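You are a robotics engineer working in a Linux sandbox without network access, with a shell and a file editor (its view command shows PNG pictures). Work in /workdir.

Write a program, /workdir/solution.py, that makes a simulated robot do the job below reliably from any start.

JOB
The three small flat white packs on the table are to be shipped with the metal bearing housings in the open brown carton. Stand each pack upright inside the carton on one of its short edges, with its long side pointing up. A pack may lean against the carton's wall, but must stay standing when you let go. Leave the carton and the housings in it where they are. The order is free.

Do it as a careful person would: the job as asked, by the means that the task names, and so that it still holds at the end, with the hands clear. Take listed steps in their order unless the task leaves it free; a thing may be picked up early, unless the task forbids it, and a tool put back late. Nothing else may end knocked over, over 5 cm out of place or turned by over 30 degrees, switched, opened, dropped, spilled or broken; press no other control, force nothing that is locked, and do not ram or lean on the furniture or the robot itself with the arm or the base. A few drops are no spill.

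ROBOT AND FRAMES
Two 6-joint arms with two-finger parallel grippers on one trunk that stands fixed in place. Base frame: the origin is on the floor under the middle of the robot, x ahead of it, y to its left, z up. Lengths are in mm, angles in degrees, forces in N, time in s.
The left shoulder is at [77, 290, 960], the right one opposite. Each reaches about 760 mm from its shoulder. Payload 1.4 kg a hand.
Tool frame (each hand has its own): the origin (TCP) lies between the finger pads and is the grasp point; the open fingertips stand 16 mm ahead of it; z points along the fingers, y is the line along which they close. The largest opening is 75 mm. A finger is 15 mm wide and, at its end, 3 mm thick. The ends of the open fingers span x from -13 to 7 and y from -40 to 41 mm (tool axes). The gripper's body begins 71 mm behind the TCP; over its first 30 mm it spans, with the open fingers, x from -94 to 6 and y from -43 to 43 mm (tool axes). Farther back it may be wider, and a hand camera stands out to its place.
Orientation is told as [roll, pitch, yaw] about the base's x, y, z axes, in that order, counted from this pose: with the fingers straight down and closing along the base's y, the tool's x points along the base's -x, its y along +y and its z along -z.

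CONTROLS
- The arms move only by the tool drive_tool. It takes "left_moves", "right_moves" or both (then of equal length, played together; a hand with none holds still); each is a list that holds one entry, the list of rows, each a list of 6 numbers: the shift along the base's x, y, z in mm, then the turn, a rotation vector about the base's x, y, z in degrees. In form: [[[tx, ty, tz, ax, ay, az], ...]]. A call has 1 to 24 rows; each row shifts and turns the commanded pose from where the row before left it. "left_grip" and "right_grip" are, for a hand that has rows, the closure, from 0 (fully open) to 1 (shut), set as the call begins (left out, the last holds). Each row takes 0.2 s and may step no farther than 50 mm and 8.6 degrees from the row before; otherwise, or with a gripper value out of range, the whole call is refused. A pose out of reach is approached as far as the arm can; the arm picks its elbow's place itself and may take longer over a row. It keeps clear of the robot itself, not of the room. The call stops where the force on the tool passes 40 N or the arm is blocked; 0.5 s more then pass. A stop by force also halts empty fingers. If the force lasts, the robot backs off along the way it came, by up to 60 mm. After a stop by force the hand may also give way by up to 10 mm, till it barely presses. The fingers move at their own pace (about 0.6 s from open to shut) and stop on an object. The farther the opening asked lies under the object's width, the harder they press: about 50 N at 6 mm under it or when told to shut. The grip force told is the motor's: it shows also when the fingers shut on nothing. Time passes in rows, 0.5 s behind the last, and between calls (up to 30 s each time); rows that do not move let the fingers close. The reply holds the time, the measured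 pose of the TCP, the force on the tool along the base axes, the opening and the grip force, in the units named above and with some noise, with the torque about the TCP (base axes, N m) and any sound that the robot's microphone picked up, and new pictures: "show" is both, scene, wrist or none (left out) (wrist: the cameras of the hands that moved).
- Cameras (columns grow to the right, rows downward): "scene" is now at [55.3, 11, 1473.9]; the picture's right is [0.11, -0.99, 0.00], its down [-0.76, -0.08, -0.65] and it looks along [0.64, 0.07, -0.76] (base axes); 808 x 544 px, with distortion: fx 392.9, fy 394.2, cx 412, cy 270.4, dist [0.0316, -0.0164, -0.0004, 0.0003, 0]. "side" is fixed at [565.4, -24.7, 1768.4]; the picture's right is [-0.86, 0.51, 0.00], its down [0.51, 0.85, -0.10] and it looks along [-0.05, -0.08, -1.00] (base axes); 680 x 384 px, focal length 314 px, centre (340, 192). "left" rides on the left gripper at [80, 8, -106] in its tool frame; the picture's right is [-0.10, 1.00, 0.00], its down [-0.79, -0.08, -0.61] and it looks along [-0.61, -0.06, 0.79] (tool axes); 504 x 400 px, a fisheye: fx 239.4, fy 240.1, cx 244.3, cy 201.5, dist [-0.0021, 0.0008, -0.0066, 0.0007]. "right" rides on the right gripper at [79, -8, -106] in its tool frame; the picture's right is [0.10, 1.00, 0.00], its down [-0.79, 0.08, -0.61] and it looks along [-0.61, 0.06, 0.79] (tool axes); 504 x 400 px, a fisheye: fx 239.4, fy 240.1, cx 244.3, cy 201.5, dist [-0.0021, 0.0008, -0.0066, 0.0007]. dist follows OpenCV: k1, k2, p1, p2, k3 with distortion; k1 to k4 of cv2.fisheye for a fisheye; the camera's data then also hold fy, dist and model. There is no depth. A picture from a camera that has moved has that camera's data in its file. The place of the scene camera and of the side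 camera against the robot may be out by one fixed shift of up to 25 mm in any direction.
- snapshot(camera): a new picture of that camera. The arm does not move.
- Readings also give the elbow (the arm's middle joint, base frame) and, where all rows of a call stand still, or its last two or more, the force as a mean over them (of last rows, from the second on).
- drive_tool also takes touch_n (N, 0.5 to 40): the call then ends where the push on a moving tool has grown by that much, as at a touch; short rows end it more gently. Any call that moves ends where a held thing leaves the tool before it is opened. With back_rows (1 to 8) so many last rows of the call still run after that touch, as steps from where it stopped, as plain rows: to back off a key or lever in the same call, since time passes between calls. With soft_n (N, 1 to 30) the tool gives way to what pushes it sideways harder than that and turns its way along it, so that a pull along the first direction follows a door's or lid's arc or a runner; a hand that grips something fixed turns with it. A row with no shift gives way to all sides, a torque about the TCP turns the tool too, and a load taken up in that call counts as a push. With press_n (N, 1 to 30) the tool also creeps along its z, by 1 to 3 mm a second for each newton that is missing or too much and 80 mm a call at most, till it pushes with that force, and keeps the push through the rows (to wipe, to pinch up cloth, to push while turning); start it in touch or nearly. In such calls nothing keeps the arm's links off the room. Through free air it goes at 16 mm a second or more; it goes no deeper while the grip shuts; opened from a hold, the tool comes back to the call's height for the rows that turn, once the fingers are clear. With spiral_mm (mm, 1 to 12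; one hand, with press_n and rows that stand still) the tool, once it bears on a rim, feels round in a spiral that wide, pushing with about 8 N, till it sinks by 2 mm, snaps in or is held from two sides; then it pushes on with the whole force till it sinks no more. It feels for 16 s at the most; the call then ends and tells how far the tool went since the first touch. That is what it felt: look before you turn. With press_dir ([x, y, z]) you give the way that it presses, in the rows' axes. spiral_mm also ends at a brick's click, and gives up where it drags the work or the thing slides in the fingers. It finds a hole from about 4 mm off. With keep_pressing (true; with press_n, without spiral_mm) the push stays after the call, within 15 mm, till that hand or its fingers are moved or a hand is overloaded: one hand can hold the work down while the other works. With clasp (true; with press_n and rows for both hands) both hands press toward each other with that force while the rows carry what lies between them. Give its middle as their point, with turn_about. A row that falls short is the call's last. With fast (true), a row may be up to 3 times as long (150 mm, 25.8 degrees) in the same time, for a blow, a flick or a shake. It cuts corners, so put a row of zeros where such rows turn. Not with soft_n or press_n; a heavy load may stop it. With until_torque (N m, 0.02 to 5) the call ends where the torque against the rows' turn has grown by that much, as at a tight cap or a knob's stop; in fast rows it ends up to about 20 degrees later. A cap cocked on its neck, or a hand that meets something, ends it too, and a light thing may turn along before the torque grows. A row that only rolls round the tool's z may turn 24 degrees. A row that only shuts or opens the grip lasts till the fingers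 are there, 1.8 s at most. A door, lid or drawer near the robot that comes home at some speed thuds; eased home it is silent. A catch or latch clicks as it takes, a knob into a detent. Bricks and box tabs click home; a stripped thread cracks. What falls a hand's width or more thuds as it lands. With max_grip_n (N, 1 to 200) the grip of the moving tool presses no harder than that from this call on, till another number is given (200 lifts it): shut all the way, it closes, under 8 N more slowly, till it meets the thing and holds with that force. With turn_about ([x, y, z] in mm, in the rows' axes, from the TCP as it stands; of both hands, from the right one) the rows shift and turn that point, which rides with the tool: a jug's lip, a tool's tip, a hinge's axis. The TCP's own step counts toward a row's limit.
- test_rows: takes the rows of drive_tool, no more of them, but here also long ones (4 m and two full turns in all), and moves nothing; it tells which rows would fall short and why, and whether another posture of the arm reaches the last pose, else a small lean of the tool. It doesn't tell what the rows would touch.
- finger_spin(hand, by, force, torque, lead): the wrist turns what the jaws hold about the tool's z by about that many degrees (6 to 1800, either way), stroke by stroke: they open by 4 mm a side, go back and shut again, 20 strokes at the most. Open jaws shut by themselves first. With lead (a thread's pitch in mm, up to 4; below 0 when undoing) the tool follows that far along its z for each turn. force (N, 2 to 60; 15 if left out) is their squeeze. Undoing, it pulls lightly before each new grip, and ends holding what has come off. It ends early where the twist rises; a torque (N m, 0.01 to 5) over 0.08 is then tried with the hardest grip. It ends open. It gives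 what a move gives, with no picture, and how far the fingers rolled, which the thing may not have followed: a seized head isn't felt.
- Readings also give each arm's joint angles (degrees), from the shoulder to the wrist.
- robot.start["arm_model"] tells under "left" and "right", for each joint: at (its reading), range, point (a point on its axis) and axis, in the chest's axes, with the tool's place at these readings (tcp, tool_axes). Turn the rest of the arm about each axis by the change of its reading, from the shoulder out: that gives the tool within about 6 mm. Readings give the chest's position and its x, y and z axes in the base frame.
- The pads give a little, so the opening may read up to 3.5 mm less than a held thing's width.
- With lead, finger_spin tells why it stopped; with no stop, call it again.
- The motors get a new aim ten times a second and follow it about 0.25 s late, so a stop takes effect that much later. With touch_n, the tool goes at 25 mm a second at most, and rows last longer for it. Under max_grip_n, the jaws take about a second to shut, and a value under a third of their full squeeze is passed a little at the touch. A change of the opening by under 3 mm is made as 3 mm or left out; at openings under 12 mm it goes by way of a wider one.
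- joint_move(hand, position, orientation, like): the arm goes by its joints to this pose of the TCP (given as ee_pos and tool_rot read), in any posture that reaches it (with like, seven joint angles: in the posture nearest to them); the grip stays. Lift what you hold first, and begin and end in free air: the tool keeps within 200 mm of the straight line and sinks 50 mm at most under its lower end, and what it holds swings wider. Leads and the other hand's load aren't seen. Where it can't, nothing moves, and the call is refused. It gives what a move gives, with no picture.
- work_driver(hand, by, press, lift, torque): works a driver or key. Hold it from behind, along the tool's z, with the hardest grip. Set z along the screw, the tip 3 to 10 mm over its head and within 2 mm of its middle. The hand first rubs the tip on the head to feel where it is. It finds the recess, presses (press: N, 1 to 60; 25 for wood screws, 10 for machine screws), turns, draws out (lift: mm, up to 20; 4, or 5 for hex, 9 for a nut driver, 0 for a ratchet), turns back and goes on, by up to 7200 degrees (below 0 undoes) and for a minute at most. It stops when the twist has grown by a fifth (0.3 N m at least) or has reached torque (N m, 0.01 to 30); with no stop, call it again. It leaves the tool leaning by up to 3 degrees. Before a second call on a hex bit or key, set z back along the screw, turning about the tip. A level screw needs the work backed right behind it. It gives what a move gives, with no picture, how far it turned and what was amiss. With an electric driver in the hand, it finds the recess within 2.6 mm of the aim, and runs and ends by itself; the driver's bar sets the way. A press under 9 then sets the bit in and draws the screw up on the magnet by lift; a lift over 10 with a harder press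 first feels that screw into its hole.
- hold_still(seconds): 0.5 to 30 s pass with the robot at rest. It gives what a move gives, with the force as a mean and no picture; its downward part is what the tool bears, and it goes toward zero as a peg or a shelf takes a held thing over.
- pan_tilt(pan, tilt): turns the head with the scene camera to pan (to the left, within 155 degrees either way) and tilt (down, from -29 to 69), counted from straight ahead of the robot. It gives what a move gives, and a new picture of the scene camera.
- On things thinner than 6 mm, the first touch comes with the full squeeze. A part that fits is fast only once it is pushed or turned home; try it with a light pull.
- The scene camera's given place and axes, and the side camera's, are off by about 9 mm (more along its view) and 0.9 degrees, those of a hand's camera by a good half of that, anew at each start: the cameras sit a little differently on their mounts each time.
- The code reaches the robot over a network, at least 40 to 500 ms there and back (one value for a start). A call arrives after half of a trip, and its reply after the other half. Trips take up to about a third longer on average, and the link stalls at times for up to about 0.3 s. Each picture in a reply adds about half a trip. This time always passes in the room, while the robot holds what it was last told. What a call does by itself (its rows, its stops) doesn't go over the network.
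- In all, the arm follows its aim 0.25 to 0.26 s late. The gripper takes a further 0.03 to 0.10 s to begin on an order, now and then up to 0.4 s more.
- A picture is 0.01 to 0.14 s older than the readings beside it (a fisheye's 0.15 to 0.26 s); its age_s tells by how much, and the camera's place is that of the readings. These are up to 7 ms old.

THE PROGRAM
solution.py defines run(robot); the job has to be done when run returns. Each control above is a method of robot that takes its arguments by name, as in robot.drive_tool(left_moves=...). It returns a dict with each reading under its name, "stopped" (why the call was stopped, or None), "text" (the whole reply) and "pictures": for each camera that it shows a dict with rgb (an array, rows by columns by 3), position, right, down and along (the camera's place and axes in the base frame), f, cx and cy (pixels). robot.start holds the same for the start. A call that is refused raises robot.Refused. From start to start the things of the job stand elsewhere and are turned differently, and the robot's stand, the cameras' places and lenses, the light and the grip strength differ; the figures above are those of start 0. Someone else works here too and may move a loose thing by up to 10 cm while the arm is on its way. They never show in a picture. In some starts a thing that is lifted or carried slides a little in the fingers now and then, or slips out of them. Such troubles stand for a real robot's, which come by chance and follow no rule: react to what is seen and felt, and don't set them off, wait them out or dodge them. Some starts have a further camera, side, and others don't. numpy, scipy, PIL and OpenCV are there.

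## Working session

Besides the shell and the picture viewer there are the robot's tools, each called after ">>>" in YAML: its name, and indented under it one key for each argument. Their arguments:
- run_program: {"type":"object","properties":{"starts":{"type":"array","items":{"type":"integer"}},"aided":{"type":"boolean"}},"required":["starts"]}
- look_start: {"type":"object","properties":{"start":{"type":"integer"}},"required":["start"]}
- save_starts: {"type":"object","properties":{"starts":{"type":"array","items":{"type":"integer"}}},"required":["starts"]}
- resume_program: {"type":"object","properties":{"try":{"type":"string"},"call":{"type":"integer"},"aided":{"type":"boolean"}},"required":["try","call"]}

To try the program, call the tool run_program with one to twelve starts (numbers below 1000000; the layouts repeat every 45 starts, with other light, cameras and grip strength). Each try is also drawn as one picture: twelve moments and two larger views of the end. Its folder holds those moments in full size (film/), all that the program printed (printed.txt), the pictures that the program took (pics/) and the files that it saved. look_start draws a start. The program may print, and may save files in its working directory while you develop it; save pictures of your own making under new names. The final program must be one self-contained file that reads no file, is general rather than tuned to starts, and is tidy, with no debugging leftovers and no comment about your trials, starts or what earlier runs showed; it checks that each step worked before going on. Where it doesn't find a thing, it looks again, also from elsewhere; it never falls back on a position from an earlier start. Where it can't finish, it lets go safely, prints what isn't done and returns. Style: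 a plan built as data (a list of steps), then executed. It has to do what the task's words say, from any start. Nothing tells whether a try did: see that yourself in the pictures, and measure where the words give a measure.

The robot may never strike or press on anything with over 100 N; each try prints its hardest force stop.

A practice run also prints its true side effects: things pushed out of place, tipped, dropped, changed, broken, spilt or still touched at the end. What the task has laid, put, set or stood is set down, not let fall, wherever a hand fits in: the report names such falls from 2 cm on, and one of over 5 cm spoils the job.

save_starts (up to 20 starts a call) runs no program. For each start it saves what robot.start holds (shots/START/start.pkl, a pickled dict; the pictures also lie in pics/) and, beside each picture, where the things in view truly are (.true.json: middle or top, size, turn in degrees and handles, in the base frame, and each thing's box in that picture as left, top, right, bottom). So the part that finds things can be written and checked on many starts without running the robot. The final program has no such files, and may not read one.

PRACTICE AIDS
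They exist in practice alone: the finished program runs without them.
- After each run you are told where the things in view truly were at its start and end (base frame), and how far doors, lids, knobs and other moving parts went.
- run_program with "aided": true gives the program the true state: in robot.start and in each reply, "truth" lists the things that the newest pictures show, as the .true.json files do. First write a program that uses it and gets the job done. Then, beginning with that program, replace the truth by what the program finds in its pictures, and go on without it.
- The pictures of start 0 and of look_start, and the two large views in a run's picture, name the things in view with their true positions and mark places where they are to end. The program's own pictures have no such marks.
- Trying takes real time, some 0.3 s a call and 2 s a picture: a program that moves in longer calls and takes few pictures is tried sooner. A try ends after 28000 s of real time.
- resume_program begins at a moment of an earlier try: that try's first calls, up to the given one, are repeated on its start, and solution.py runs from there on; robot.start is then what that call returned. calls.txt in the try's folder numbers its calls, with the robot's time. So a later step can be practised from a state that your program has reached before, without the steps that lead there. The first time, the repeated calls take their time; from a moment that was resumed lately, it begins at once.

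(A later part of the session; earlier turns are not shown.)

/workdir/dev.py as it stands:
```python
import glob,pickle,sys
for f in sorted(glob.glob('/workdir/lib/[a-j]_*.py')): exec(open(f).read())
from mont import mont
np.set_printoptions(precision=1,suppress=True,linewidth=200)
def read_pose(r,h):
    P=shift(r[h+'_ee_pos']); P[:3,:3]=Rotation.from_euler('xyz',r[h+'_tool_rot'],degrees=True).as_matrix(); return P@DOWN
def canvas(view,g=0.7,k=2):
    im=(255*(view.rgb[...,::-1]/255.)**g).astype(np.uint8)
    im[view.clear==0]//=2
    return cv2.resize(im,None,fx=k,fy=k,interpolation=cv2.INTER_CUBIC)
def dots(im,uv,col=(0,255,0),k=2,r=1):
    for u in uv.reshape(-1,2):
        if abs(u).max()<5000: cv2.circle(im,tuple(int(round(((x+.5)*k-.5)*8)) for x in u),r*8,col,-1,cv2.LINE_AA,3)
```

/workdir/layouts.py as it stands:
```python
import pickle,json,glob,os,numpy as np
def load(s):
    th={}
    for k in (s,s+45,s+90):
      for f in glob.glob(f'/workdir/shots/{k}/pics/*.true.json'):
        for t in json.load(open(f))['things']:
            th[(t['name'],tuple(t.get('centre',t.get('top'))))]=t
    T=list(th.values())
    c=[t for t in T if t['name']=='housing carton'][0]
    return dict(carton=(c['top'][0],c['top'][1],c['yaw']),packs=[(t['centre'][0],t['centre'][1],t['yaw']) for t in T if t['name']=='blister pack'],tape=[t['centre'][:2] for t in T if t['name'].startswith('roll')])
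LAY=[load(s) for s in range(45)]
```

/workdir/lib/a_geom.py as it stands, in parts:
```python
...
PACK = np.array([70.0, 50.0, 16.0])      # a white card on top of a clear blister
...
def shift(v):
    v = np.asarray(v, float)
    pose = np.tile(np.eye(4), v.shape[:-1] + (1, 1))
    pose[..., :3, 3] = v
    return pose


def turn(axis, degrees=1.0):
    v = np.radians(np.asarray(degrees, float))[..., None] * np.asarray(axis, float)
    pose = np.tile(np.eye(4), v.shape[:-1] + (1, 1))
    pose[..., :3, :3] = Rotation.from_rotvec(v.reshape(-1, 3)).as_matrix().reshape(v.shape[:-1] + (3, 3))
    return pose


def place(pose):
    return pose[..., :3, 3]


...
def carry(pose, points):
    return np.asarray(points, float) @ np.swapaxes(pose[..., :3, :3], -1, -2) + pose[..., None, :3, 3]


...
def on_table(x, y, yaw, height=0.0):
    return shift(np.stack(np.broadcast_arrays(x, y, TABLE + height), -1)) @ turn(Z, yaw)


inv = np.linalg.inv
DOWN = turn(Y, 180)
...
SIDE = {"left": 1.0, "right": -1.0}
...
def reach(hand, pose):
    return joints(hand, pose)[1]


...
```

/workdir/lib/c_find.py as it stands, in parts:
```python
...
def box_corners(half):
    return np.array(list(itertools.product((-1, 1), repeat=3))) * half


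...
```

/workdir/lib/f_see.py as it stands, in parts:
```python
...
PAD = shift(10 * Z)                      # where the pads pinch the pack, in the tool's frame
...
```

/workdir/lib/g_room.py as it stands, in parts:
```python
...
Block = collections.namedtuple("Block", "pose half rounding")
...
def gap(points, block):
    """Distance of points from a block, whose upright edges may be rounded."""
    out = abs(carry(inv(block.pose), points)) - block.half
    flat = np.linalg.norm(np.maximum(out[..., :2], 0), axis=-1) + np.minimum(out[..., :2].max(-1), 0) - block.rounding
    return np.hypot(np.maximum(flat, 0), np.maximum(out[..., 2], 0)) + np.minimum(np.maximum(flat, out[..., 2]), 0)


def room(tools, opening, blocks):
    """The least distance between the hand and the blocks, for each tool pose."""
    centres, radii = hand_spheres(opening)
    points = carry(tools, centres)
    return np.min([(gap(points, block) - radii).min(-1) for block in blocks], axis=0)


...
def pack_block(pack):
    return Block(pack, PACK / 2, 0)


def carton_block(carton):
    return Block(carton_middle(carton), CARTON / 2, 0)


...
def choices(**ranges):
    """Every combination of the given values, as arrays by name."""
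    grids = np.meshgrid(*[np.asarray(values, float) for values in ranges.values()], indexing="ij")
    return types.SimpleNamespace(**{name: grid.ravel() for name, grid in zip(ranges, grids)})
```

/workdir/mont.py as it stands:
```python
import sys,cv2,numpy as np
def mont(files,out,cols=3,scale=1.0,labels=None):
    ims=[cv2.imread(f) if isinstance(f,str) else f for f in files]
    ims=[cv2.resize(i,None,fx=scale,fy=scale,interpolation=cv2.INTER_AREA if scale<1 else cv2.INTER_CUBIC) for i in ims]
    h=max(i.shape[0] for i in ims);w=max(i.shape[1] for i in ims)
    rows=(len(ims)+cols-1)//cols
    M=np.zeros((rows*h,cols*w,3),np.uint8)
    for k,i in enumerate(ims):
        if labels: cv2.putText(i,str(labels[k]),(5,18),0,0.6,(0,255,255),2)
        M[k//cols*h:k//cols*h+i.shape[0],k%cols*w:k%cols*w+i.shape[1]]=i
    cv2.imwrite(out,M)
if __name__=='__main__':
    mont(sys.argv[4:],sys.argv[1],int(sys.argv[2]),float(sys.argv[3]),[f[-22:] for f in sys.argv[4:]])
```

```bash
cd /workdir && cat > t10.py <<'E'
from dev import *
from layouts import LAY
def grips(P,o,back=0,up=0):
    return shift([0,0,up])@P@turn(Z,o.end)@shift([-26,0,3.5])@turn(X,o.lean)@turn(Y,-o.tilt)@DOWN@inv(PAD)@shift([0,0,-back])
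o=choices(end=(0,180),tilt=np.arange(0,49,4),lean=(-5,0,5))
def besttilt(P,bl):
    best=-99
    for h in SIDE:
        T=np.array([grips(P,o),grips(P,o,40,15),grips(P,o,40,60)])
        ok=reach(h,T).min(0)>4
        if ok.any():
            c=room(T[:,ok],75,bl).min(0); t=o.tilt[ok][c>8]
            if len(t): best=max(best,t.max())
    return best
for k,l in enumerate(LAY):
    C=on_table(*l['carton']); Ps=[on_table(*p,8) for p in l['packs']]; out=[]
    for i,P in enumerate(Ps):
        bl=[carton_block(C)]+[pack_block(Q) for Q in Ps if Q is not P and place(Q)[0]>place(P)[0]]+[Block(on_table(*t,0,24),np.array([0,0,24]),47) for t in l['tape']]
        t0=besttilt(P,bl)
        if t0>=32: continue
        res={}
        for d in range(20,201,20):
            for ang in range(-180,180,20):
                v=d*np.array([math.cos(math.radians(ang)),math.sin(math.radians(ang)),0])
                sweep=np.concatenate([carry(shift(v*f)@P,box_corners(PACK/2)) for f in np.linspace(0.2,1,6)])
                if min(gap(sweep,b).min() for b in bl)<12: continue
                t=besttilt(shift(v)@P,bl)
                for th in (0,20,32):
                    if t>=th and th not in res: res[th]=(d,ang)
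            if 32 in res: break
        print(k,place(P)[:2],'now',t0,res)
E
python3 t10.py
```

```text
0 [695. 150.] now -99 {0: (100, 140), 20: (100, 140), 32: (100, 140)}
0 [659. 248.] now -99 {0: (20, -120), 20: (20, -120), 32: (20, -120)}
1 [ 596. -176.] now -99 {0: (20, -180), 20: (60, -180), 32: (80, -180)}
1 [643. 200.] now -99 {0: (60, -180), 20: (60, -180), 32: (60, -180)}
2 [597. 124.] now 20.0 {0: (20, -180), 20: (20, 20), 32: (40, 40)}
3 [566. 240.] now 24.0 {0: (20, -180), 20: (20, -180), 32: (20, -180)}
4 [ 393. -197.] now 20.0 {0: (20, -180), 20: (20, -180), 32: (60, -160)}
4 [469. 251.] now 28.0 {0: (20, -180), 20: (20, -180), 32: (20, 20)}
7 [650. 217.] now -99 {0: (20, -180), 20: (20, -180), 32: (20, 100)}
8 [ 473. -223.] now 16.0 {0: (20, -180), 20: (20, -140), 32: (40, -120)}
11 [ 636. -196.] now -99 {0: (40, -180), 20: (40, -180), 32: (40, -180)}
11 [760. 200.] now -99 {0: (180, -180), 20: (180, -180), 32: (180, -180)}
13 [687. 193.] now -99 {0: (40, 60), 20: (40, 60), 32: (40, 60)}
13 [535. 326.] now 28.0 {0: (20, -180), 20: (20, -180), 32: (20, -160)}
14 [636. 150.] now -99 {0: (40, -180), 20: (40, -180), 32: (40, -180)}
15 [467. 364.] now 24.0 {0: (20, -180), 20: (20, -180), 32: (20, 120)}
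16 [ 701. -260.] now -99 {0: (20, -180), 20: (20, -180), 32: (20, -180)}
16 [754. 150.] now -99 {0: (160, -180), 20: (160, -180), 32: (160, -180)}
16 [664. 243.] now -99 {0: (80, -160), 20: (80, -160), 32: (80, -160)}
19 [430. 146.] now -99 {0: (20, -180), 20: (20, -180), 32: (20, -180)}
20 [632. 207.] now -99 {0: (60, -180), 20: (60, 140), 32: (80, 120)}
21 [642. 343.] now -99 {0: (60, -180), 20: (60, -180), 32: (80, -180)}
22 [ 351. -129.] now -99 {0: (20, -140), 20: (20, -140), 32: (20, -140)}
22 [459. 292.] now 28.0 {0: (20, -180), 20: (20, -180), 32: (20, -180)}
23 [ 699. -345.] now -99 {0: (20, -80), 20: (20, -80), 32: (20, -80)}
23 [ 540. -195.] now 0.0 {0: (20, -180), 20: (60, 140), 32: (60, 140)}
26 [744. 200.] now -99 {0: (160, -180), 20: (160, -180), 32: (160, -180)}
30 [724. 200.] now -99 {0: (140, -180), 20: (140, -180), 32: (140, -180)}
31 [749. 200.] now -99 {0: (160, -180), 20: (160, -180), 32: (160, -180)}
32 [626. 167.] now -99 {0: (60, 120), 20: (60, 120), 32: (60, 120)}
33 [634. 229.] now -99 {0: (60, -180), 20: (60, 100), 32: (100, 80)}
38 [ 530. -198.] now 16.0 {0: (20, -180), 20: (20, -120), 32: (40, -160)}
38 [716. 200.] now -99 {0: (140, -180), 20: (140, -180), 32: (140, -180)}
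39 [674. 203.] now -99 {0: (160, 100), 20: (160, 100), 32: (180, 80)}
40 [628. 200.] now -99 {0: (40, -180), 20: (40, -180), 32: (40, -180)}
41 [632. 224.] now -99 {0: (20, -180), 20: (20, -180), 32: (20, -180)}
43 [448. 241.] now 20.0 {0: (20, -180), 20: (20, 0), 32: (20, 40)}
44 [671. 176.] now -99 {0: (100, -180), 20: (100, -160), 32: (100, -160)}
```

```bash
cd /workdir && ls && wc -l lib/*.py exp/*.py && cat lib/a_geom.py lib/b_cam.py
```

```text
dev.py
exp
feas.py
g1.py
g2.py
g3.py
gam.py
kin0.py
layouts.py
lib
mont.py
pics
runs
shots
showlog.py
sl.py
solution.py
src
start0
summ.py
summ.txt
summ2.py
t1.py
t10.py
t2.py
t3.py
t4.py
t4b.py
t5.py
t6.py
t7.py
t8.py
t9.py
t_card.py
t_ik.py
v
  132 lib/a_geom.py
  141 lib/b_cam.py
   93 lib/c_find.py
   54 lib/d_belief.py
  114 lib/e_arm.py
   86 lib/f_see.py
   55 lib/g_room.py
   52 exp/common.py
   15 exp/e1.py
   20 exp/e2.py
   14 exp/e3.py
   15 exp/e4.py
   20 exp/e5.py
   15 exp/e6.py
   32 exp/e7.py
   20 exp/e8.py
   18 exp/e9.py
   32 exp/k0.py
   42 exp/k1.py
  970 total
import collections
import itertools
import math
import types

import cv2
import numpy as np
from scipy.spatial.transform import Rotation

# ----------------------------------------------------------------------------- the things (mm)

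TABLE = 750.0                            # height of the table top
PACK = np.array([70.0, 50.0, 16.0])      # a white card on top of a clear blister
CARTON = np.array([224.0, 144.0, 112.0])
RIM = TABLE + CARTON[2]
FLOOR = TABLE + 3.0                      # the carton's floor
WALL = 3.0
HOUSING = np.array([50.0, 40.0, 20.0])

# ----------------------------------------------------------------------------- poses (4 x 4)

X, Y, Z = np.eye(3)


def unit(v):
    return v / np.maximum(np.linalg.norm(v, axis=-1, keepdims=True), 1e-9)


def shift(v):
    v = np.asarray(v, float)
    pose = np.tile(np.eye(4), v.shape[:-1] + (1, 1))
    pose[..., :3, 3] = v
    return pose


def turn(axis, degrees=1.0):
    v = np.radians(np.asarray(degrees, float))[..., None] * np.asarray(axis, float)
    pose = np.tile(np.eye(4), v.shape[:-1] + (1, 1))
    pose[..., :3, :3] = Rotation.from_rotvec(v.reshape(-1, 3)).as_matrix().reshape(v.shape[:-1] + (3, 3))
    return pose


def place(pose):
    return pose[..., :3, 3]


def distance(a, b):
    return np.linalg.norm(place(a) - place(b), axis=-1)


def heading(pose):
    return math.degrees(math.atan2(pose[1, 0], pose[0, 0]))


def carry(pose, points):
    return np.asarray(points, float) @ np.swapaxes(pose[..., :3, :3], -1, -2) + pose[..., None, :3, 3]


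def step_between(a, b):
    """Shift and rotation vector, in the base's axes, that lead from pose a to pose b."""
    return np.r_[place(b) - place(a), np.degrees(Rotation.from_matrix(b[:3, :3] @ a[:3, :3].T).as_rotvec())]


def stepped(pose, step):
    out = turn(step[3:]) @ pose
    out[:3, 3] = place(pose) + step[:3]
    return out


def with_slope(function, x, among=None):
    """A function's value at x and its derivatives there."""
    value = function(x)
    slope = np.zeros((len(value), len(x)))
    for i in range(len(x)) if among is None else among:
        slope[:, i] = (function(x + 0.02 * (np.arange(len(x)) == i)) - value) / 0.02
    return value, slope


def on_table(x, y, yaw, height=0.0):
    return shift(np.stack(np.broadcast_arrays(x, y, TABLE + height), -1)) @ turn(Z, yaw)


inv = np.linalg.inv
DOWN = turn(Y, 180)

# ----------------------------------------------------------------------------- the arms' reach

SIDE = {"left": 1.0, "right": -1.0}
UPPER_ARM, FOREARM, FOREARM_BEND = 264.0, math.hypot(245.0, 60.0), math.degrees(math.atan2(60.0, 245.0))


def shoulder(hand):
    return np.array([60.0, 300.0 * SIDE[hand], 960.0])


def joints(hand, pose):
    """The six joint angles for tool poses, and how far they stay from the arm's limits."""
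    x, z = pose[..., :3, 0], pose[..., :3, 2]
    wrist = place(pose) - 166.3 * z - 44.0 * x - shoulder(hand)
    swing = np.arctan2(wrist[..., 1], wrist[..., 0])
    c, s = np.cos(swing), np.sin(swing)
    lean = np.arcsin(np.clip(z[..., 1] * c - z[..., 0] * s, -1, 1))
    pitch = np.arctan2(z[..., 0] * c + z[..., 1] * s, -z[..., 2])
    x_out, x_side = x[..., 0] * c + x[..., 1] * s, x[..., 1] * c - x[..., 0] * s
    roll = np.arctan2((x_out * np.sin(pitch) - x[..., 2] * np.cos(pitch)) * np.sin(lean) - x_side * np.cos(lean),
                      -x_out * np.cos(pitch) - x[..., 2] * np.sin(pitch))
    out = np.hypot(wrist[..., 0], wrist[..., 1]) - 20.0 - 74.0 * np.sin(pitch)
    up = wrist[..., 2] + 74.0 * np.cos(pitch)
    span = np.hypot(out, up)
    bend = np.arccos(np.clip((span ** 2 - UPPER_ARM ** 2 - FOREARM ** 2) / (2 * UPPER_ARM * FOREARM), -1, 1))
    q2 = np.degrees(np.arctan2(out, up) - np.arctan2(FOREARM * np.sin(bend), UPPER_ARM + FOREARM * np.cos(bend)))
    q3 = np.degrees(bend) + FOREARM_BEND
    swing, lean, pitch, roll = np.degrees([swing, lean, pitch, roll])
    q4 = 180.0 - pitch - q2 - q3
    side = SIDE[hand]
    margin = np.minimum.reduce([(UPPER_ARM + FOREARM - span) / 2, 88 - abs(q4), 88 - abs(lean), 118 - abs(roll),
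                                175 - q3, 118 - q2, q2 + 88])
    return np.stack([-side * swing, q2, q3, q4, 90 + side * lean, side * roll], -1), margin


def reach(hand, pose):
    return joints(hand, pose)[1]


def tool_pose(hand, q):
    """The tool's pose for joint angles."""
    q1, q2, q3, q4, q5, q6 = np.moveaxis(np.asarray(q, float), -1, 0)
    side = SIDE[hand]
    return (shift(shoulder(hand)) @ turn(Z, -side * q1) @ shift(20 * X) @ turn(Y, q2) @ shift(UPPER_ARM * Z)
            @ turn(Y, q3) @ shift([-60, 0, 245]) @ turn(Y, q4) @ shift(74 * Z) @ turn(X, side * (90 - q5))
            @ turn(Z, -side * q6) @ shift([44, 0, 166.3]))


# ----------------------------------------------------------------------------- pictures

EDGE_NOISE = 1.5                         # pixels; neighbouring dots of an edge err together


class View:
    """A picture with its lens and the pose that its camera reports."""

    def __init__(self, picture):
        self.rgb = picture["rgb"].astype(np.float32)
        u, _, vt = np.linalg.svd(np.column_stack([picture["right"], picture["down"], picture["along"]]))
        self.pose = shift(picture["position"])
        self.pose[:3, :3] = u @ vt
        self.focal = np.array([picture["f"], picture.get("fy", picture["f"])], float)
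        self.centre = np.array([picture["cx"], picture["cy"]], float)
        self.dist = np.array(picture.get("dist", np.zeros(5)), float)
        self.fisheye = picture.get("model") == "fisheye"
        self.clear = np.ones(self.rgb.shape[:2], np.uint8)
        if self.fisheye:
            rows, columns = np.indices(self.clear.shape)
            self.clear[np.hypot(columns - self.centre[0], rows - self.centre[1]) > 1.03 * self.focal[0]] = 0
        self.clear[:2], self.clear[-2:], self.clear[:, :2], self.clear[:, -2:] = 0, 0, 0, 0
        soft = cv2.GaussianBlur(self.rgb, (0, 0), 0.7)
        self.white = soft.min(2)
        self.brown = 25 * (np.log(soft[..., 0] + 8) - 1.3 * np.log(soft[..., 2] + 8))
        self.card_layers = (self.white ** 3 / 255 ** 2, self.white)
        self.carton_layers = (self.brown, 0.25 * soft[..., 0] - soft[..., 2])

    def pixels(self, points):
        """Where points given in the camera's own frame show in the picture."""
        k, flat, depth = self.dist, points[..., :2], points[..., 2:]
        if self.fisheye:
            r = np.linalg.norm(flat, axis=-1, keepdims=True) + 1e-9
            t = np.arctan2(r, depth)
            return flat / r * t * np.polyval([k[3], k[2], k[1], k[0], 1], t * t) * self.focal + self.centre
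        x, y = np.moveaxis(np.clip(flat / np.maximum(depth, 1.0), -2, 2), -1, 0)
        r2 = x * x + y * y
        gain = np.polyval([k[4], k[1], k[0], 1], r2)
        return np.stack([x * gain + 2 * k[2] * x * y + k[3] * (r2 + 2 * x * x),
                         y * gain + 2 * k[3] * x * y + k[2] * (r2 + 2 * y * y)], -1) * self.focal + self.centre

    def project(self, points):
        return self.pixels((np.asarray(points, float) - place(self.pose)) @ self.pose[:3, :3])

    def rays(self, pixels):
        """Unit directions, in the base's axes, in which pixels look."""
        want = (np.asarray(pixels, float) - self.centre) / self.focal
        m = want.copy()
        for _ in range(6):
            r = np.linalg.norm(m, axis=-1, keepdims=True) + 1e-9
            v = np.concatenate([m * np.sin(r) / r, np.cos(r)] if self.fisheye else [m, np.ones_like(r)], -1)
            m += want - (self.pixels(100 * v) - self.centre) / self.focal
        return unit(v) @ self.pose[:3, :3].T

    def on_level(self, pixels, height):
        v = self.rays(pixels)
        return place(self.pose) + v * ((height - self.pose[2, 3]) / np.minimum(v[..., 2:], -1e-3))

    def hide(self, points, margin=4):
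        """Takes what a convex body covers out of the usable part of the picture."""
        hull = cv2.convexHull(np.round(self.project(points)).astype(np.int32))
        cv2.fillConvexPoly(self.clear, hull, 0)
        cv2.polylines(self.clear, [hull], True, 0, 2 * margin + 1)


def sample(image, pixels, how=cv2.INTER_LINEAR):
    flat = np.asarray(pixels, np.float32).reshape(-1, 2)
    padded = np.resize(flat, (-(-len(flat) // 1000), 1000, 2))
    values = cv2.remap(image, padded[..., 0], padded[..., 1], how, borderMode=cv2.BORDER_CONSTANT)
    return values.ravel()[:len(flat)].reshape(np.shape(pixels)[:-1])


def dotted(lines, spacing, inset=2.0):
    """Points along lines, each with the line's direction and the way out of the body that it bounds."""
    dots = []
    for a, b, outward in lines:
        length = np.linalg.norm(b - a)
        dots += [(a + (b - a) * s / length, (b - a) / length, outward)
                 for s in np.linspace(inset, length - inset, max(2, int(length / spacing)))]
    return np.moveaxis(np.array(dots), 1, 0)


def card_edges(spacing=3.0):
    half, top = PACK / 2, PACK[2] / 2 * Z
    return dotted([(top + s * half * a - half * b, top + s * half * a + half * b, s * a)
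                   for a, b in ((X, Y), (Y, X)) for s in (1, -1)], spacing)


def box_outline(half, eye, spacing):
    """The edges that bound a box about the origin as it is seen from the eye."""
    lines = []
    for (a, b, c), s, t in itertools.product(((X, Y, Z), (Y, Z, X), (Z, X, Y)), (1, -1), (1, -1)):
        sees_a, sees_b = s * eye @ a > half @ a, t * eye @ b > half @ b
        if sees_a != sees_b:
            middle = half * (s * a + t * b)
            lines.append((middle - half * c, middle + half * c, t * b if sees_a else s * a))
    return dotted(lines, spacing)


Fit = collections.namedtuple("Fit", "pose miss share")


def fit_edges(view, layers, edges, guess, doubt, reaches):
    """Moves a body's pose, in the camera's frame, till its edges lie where the picture falls off outward.

    The first of `layers` picks the edge and the second places it. `doubt` is the covariance of the
    step from `guess` to the true pose. The result holds the pose, a function that weighs any pose
    against the edges found, and the share of the outline that fits."""
    points, along, outward = edges
    dots, firmness, step = np.arange(len(points)), inv(doubt), np.zeros(6)
    for far in reaches:
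        pose = stepped(guess, step)
        at = view.pixels(carry(pose, points))
        tangent = unit(view.pixels(carry(pose, points + along)) - at)
        normal = tangent[:, ::-1] * [1, -1]
        normal *= np.sign(((view.pixels(carry(pose, points + outward)) - at) * normal).sum(1))[:, None]
        offsets = np.arange(-far - 1, far + 1.01, 0.5)
        line = at[:, None] + offsets[:, None] * normal[:, None]
        profiles = [sum(sample(layer, line + k * tangent[:, None]) for k in (-1, 0, 1)) / 3 for layer in layers]
        merit, fall = [profile[:, :-2] - profile[:, 2:] for profile in profiles]
        usable = sample(view.clear, line, cv2.INTER_NEAREST) > 0
        i = (merit * usable[:, :-2] * usable[:, 2:])[:, 1:-1].argmax(1) + 1
        for way in (1, 1, 1, -1, -1):
            i = np.clip(i + way * (fall[dots, i + way] > fall[dots, i]), 1, fall.shape[1] - 2)
        before, peak, after = fall[dots, i - 1], fall[dots, i], fall[dots, i + 1]
        found = offsets[i + 1] + np.clip((before - after) / np.minimum(before - 2 * peak + after, -1e-3), -2, 2) / 4
        visible = usable[:, len(offsets) // 2]
        good = visible & usable[dots, i] & usable[dots, i + 2] & (peak > 2.0)

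        def miss(pose):
            return ((view.pixels(carry(pose, points)) - at) * normal).sum(1) - found

        for _ in range(4):
            r, slope = with_slope(lambda s: miss(stepped(guess, s)), step)
            weight = good / (1 + (r / max(0.6, far / 5)) ** 2) / EDGE_NOISE ** 2
            step = step - np.linalg.solve(slope.T * weight @ slope + firmness, slope.T * weight @ r + firmness @ step)
    pose = stepped(guess, step)
    fits = good & (abs(miss(pose)) < 1.3)
    return Fit(pose, lambda pose: miss(pose) * fits / EDGE_NOISE, fits.sum() / max(visible.sum(), 0.3 * len(dots)))
```

```bash
cd /workdir && cat lib/c_find.py lib/d_belief.py lib/e_arm.py
```

```text
# ----------------------------------------------------------------------------- finding the things


def finger_points(opening, side):
    """Corners of one finger in the tool's frame."""
    corners = [(7, 0, 16), (7, 3, 16), (-8, 0, 16), (-8, 3, 16), (7, 0, -64), (7, 25, -47), (7, 25, -64),
               (-62, 0, -36), (-93, 0, -47), (-93, 25, -47), (-93, 25, -64), (-93, 0, -64)]
    return (np.array(corners, float) + opening / 2 * Y) * [1, side, 1]


def filled(points, steps=5):
    """The points with further ones between them, so that a lens bends their hull."""
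    share = np.linspace(0, 1, steps)[:, None, None, None]
    return (points[:, None] * share + points[None] * (1 - share)).reshape(-1, 3)


def box_corners(half):
    return np.array(list(itertools.product((-1, 1), repeat=3))) * half


def hide_gripper(view, tool, opening):
    for side in (1, -1):
        view.hide(carry(tool, filled(finger_points(opening, side))))
    view.hide(carry(tool, filled(box_corners([50, 55, 35]) + [-44, 0, -81])))


def carton_middle(carton):
    return carton @ shift(CARTON[2] / 2 * Z)


def carton_outline(view, carton, spacing):
    return box_outline(CARTON / 2, place(inv(carton_middle(carton)) @ view.pose), spacing)


def search_carton(view, near, radius, yaws, step=7.0):
    """The pose within `radius` of `near` at which the carton's outline fits the picture best."""
    grid = np.arange(-radius, radius + 1, step)
    moves = np.array([(x, y, 0) for x in grid for y in grid if math.hypot(x, y) <= radius])
    best = (-np.inf, None)
    for yaw in yaws:
        guess = on_table(*near[:2], yaw)
        points, _, outward = carton_outline(view, guess, 14.0)
        at = carry(carton_middle(guess), points)[None] + moves[:, None]
        across = step * outward @ guess[:3, :3].T
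        inside, outside = view.project(at - across), view.project(at + across)
        usable = sample(view.clear, inside, cv2.INTER_NEAREST) * sample(view.clear, outside, cv2.INTER_NEAREST)
        contrast = np.clip(sample(view.brown, inside) - sample(view.brown, outside), -20, 20)
        score = (contrast * usable).sum(1) / np.maximum(usable.sum(1), 0.6 * len(points))
        if score.max() > best[0]:
            best = (score.max(), shift(moves[score.argmax()]) @ guess)
    return best


def find_fingertip(view, behind, tool, opening, side):
    """A fingertip's place in the tool's frame and the pixel at which it shows, or None.

    `behind` is the same view with the fingers out of the way."""
    wedge = (np.array([(7, 0, 16), (7, 2.5, 16), (-8, 0, 16), (-30, 0, -6), (7, 10, -12)]) + opening / 2 * Y)
    wedge[:, 1] *= side
    at = view.project(carry(tool, wedge))
    size, search = 23, 24
    column, row = np.round(at[0]).astype(int) - [size // 2, size // 3]
    shape = np.zeros((8 * size, 8 * size), np.float32)
    cv2.fillConvexPoly(shape, cv2.convexHull(np.round((at - [column, row] + 0.5) * 8).astype(np.int32)), 1.0)
    shape = cv2.GaussianBlur(cv2.resize(shape, (size, size), interpolation=cv2.INTER_AREA), (0, 0), 1.0)
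    window = np.s_[row - search:row + search + size, column - search:column + search + size]
    cover = np.clip(3.0 * (behind.white[window] - view.white[window]) / (behind.white[window] + 15), 0, 1)
    match = cv2.resize(cv2.matchTemplate(cover, shape, cv2.TM_CCOEFF_NORMED), None, fx=5, fy=5,
                       interpolation=cv2.INTER_CUBIC)
    _, quality, _, best = cv2.minMaxLoc(match)
    return (wedge[0], at[0] + (np.array(best) - 2) / 5 - search) if quality > 0.75 else None


def find_cards(view):
    """Poses of the packs that lie flat in a picture, the likeliest first."""
    found = []
    for level in range(235, 55, -12):
        bright = ((view.white > level) & (view.clear > 0)).astype(np.uint8)
        for contour in cv2.findContours(bright, cv2.RETR_LIST, cv2.CHAIN_APPROX_NONE)[0]:
            if not 80 < cv2.contourArea(contour) < 40000 or view.rays(contour[::8, 0])[:, 2].max() > -0.15:
                continue
            rim = view.on_level(contour[:, 0], TABLE + PACK[2])[:, :2].astype(np.float32)
            middle, sides, yaw = cv2.minAreaRect(rim)
            error = max(*abs(np.sort(sides) / PACK[1::-1] - 1), 1 - cv2.contourArea(rim) / max(np.prod(sides), 1))
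            if error < 0.24:
                found.append((error, on_table(*middle, yaw + 90 * (sides[0] < sides[1]), PACK[2] / 2)))
    cards = []
    for _, card in sorted(found, key=lambda f: f[0]):
        if all(distance(card, other) > 35 for other in cards):
            cards.append(card)
    return cards


# ----------------------------------------------------------------------------- what is known, and how well

WOBBLE = np.array([1.5, 1.5, 1.5, 0.3, 0.3, 0.3])
MID_POSTURE = np.array([25.0, 35.0, 70.0, 40.0, 90.0, 0.0])


class Belief:
    """A Kalman filter over the errors of both arms and their cameras and the places of things on the table."""

    def __init__(self):
        self.mean, self.cover, self.slots = np.zeros(0), np.zeros((0, 0)), {}

    def start(self, name, value, spread):
        if name not in self.slots:
            self.slots[name] = len(self.mean) + np.arange(len(spread))
            self.mean, self.cover = np.pad(self.mean, (0, len(spread))), np.pad(self.cover, (0, len(spread)))
        self.fade(name, 0.0, spread)
        self.mean[self.slots[name]] = value

    def fade(self, name, keep, spread):
        i = self.slots[name]
        self.mean[i] *= keep
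        self.cover[i] *= keep
        self.cover[:, i] *= keep
        self.cover[i, i] += (1 - keep ** 2) * np.square(spread)

    def loosen(self, name, spread):
        self.cover[self.slots[name], self.slots[name]] += np.square(spread)

    def of(self, name, state=None):
        return (self.mean if state is None else state)[self.slots[name]]

    def among(self, names):
        return np.concatenate([self.slots[name] for name in names])

    def doubt(self, pose_of, names):
        """A pose that follows from the state, with its covariance."""
        pose = pose_of(self.mean)
        slope = with_slope(lambda state: step_between(pose, pose_of(state)), self.mean, self.among(names))[1]
        return pose, slope @ self.cover @ slope.T

    def observe(self, miss, names, limit=np.inf):
        """Takes in residuals of unit noise, unless they would strain the state by more than `limit`."""
        state, firmness = self.mean, inv(self.cover)
        for _ in range(3):
            r, slope = with_slope(miss, state, self.among(names))
            cover = inv(firmness + slope.T @ slope)
            state = state - cover @ (slope.T @ r + firmness @ (state - self.mean))
        if (state - self.mean) @ firmness @ (state - self.mean) > limit:
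            return False
        self.mean, self.cover = state, (cover + cover.T) / 2
        return True


# ----------------------------------------------------------------------------- one arm


class Trouble(Exception):
    """A step did not go as it should."""


class Arm:
    """Moves one hand. Poses are true ones, save for `read` and `aim`, which are in the motors' terms."""

    def __init__(self, robot, hand, belief):
        self.robot, self.hand, self.belief = robot, hand, belief
        self.take(robot.start)
        self.aim = self.read
        self.lens = inv(self.read) @ View(robot.start["pictures"][hand]).pose
        self.errors = [(hand, name) for name in ("offsets", "gains", "wobble", "mount")]
        for name, spread in zip(self.errors, ([2.5] * 6, [0.015] * 6, WOBBLE, [4.5] * 3 + [0.5] * 3)):
            belief.start(name, 0.0, spread)

    def take(self, reply):
        self.read = shift(reply[self.hand + "_ee_pos"])
        self.read[:3, :3] = Rotation.from_euler("xyz", reply[self.hand + "_tool_rot"], degrees=True).as_matrix()
        self.read = self.read @ DOWN
        self.opening = reply[self.hand + "_gripper_width"]
        self.force = np.array(reply[self.hand + "_contact_force"])
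        self.reply = reply

    def tool(self, state=None, read=None):
        """Where the tool truly is at a reading."""
        read = self.read if read is None else read
        offsets, gains, wobble = (self.belief.of(name, state) for name in self.errors[:3])
        q = joints(self.hand, read)[0]
        told, true = tool_pose(self.hand, [q, q + offsets + gains * (q - MID_POSTURE)])
        return stepped(true @ inv(told) @ read, wobble)

    def mount(self, state=None):
        """The camera's pose in the tool's frame."""
        return stepped(self.lens, self.belief.of(self.errors[3], state))

    def camera(self, state=None):
        return self.tool(state) @ self.mount(state)

    def reading(self, pose):
        """What the motors read when the tool is truly at a pose."""
        read = pose
        for _ in range(3):
            read = read @ inv(self.tool(read=read)) @ pose
        return read

    def drive(self, aims, pace=1.0, rest=1, grip=None, **options):
        """Leads the commanded pose through `aims`; False where the robot ended a call early."""
        rows, last = [], self.aim
        for aim in aims:
            step = step_between(last, aim)
            count = max(1, math.ceil(row_share(step) / pace))
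            rows += [(step / count).tolist()] * count
            last = aim
        rows += [[0.0] * 6] * rest
        if grip is not None:
            options[self.hand + "_grip"] = grip
        for i in range(0, len(rows), 24):
            before = self.read
            self.take(self.robot.drive_tool(**{self.hand + "_moves": [rows[i:i + 24]]}, **options))
            self.belief.fade(self.errors[2], math.exp(-row_share(step_between(before, self.read)) / 5), WOBBLE)
            if self.reply["stopped"] or "out of reach" in self.reply["text"]:
                self.aim = self.read
                return False
        self.aim = last
        return True

    def swing(self, *poses, **options):
        """Goes through the poses with all joints turning evenly in between."""
        aims, last = [], self.aim
        for goal in map(self.reading, poses):
            way = tool_pose(self.hand, np.linspace(joints(self.hand, last)[0], joints(self.hand, goal)[0], 80))
            for pose, following in zip(way[:-1], way[1:]):
                if row_share(step_between(last, following)) > 0.98:
                    aims.append(pose)
                    last = pose
            aims.append(goal)
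            last = goal
        return self.drive(aims, **options)

    def nudge(self, *poses, gain=1.0, **options):
        """Goes straight through the poses, keeping the lead that the command has on the soft joints."""
        return self.drive([stepped(self.aim, gain * step_between(self.read, self.reading(pose))) for pose in poses],
                          **options)

    def settle(self, pose, within=1.2, tries=3):
        for _ in range(tries):
            step = step_between(self.tool(), pose)
            if np.linalg.norm(step[:3]) < within and np.linalg.norm(step[3:]) < within:
                break
            self.nudge(pose, gain=0.85)
        return distance(self.tool(), pose)

    def open_to(self, opening):
        self.drive([], rest=3, grip=1 - opening / 75)

    def look(self):
        view = View(self.robot.snapshot(camera=self.hand)["pictures"][self.hand])
        self.place_view(view)
        hide_gripper(view, self.tool(), self.opening)
        return view

    def place_view(self, view):
        view.pose = self.camera()


def row_share(step):
    """How many full rows a step takes."""
    return max(np.linalg.norm(step[:3]) / 48, np.linalg.norm(step[3:]) / 8.3)
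```

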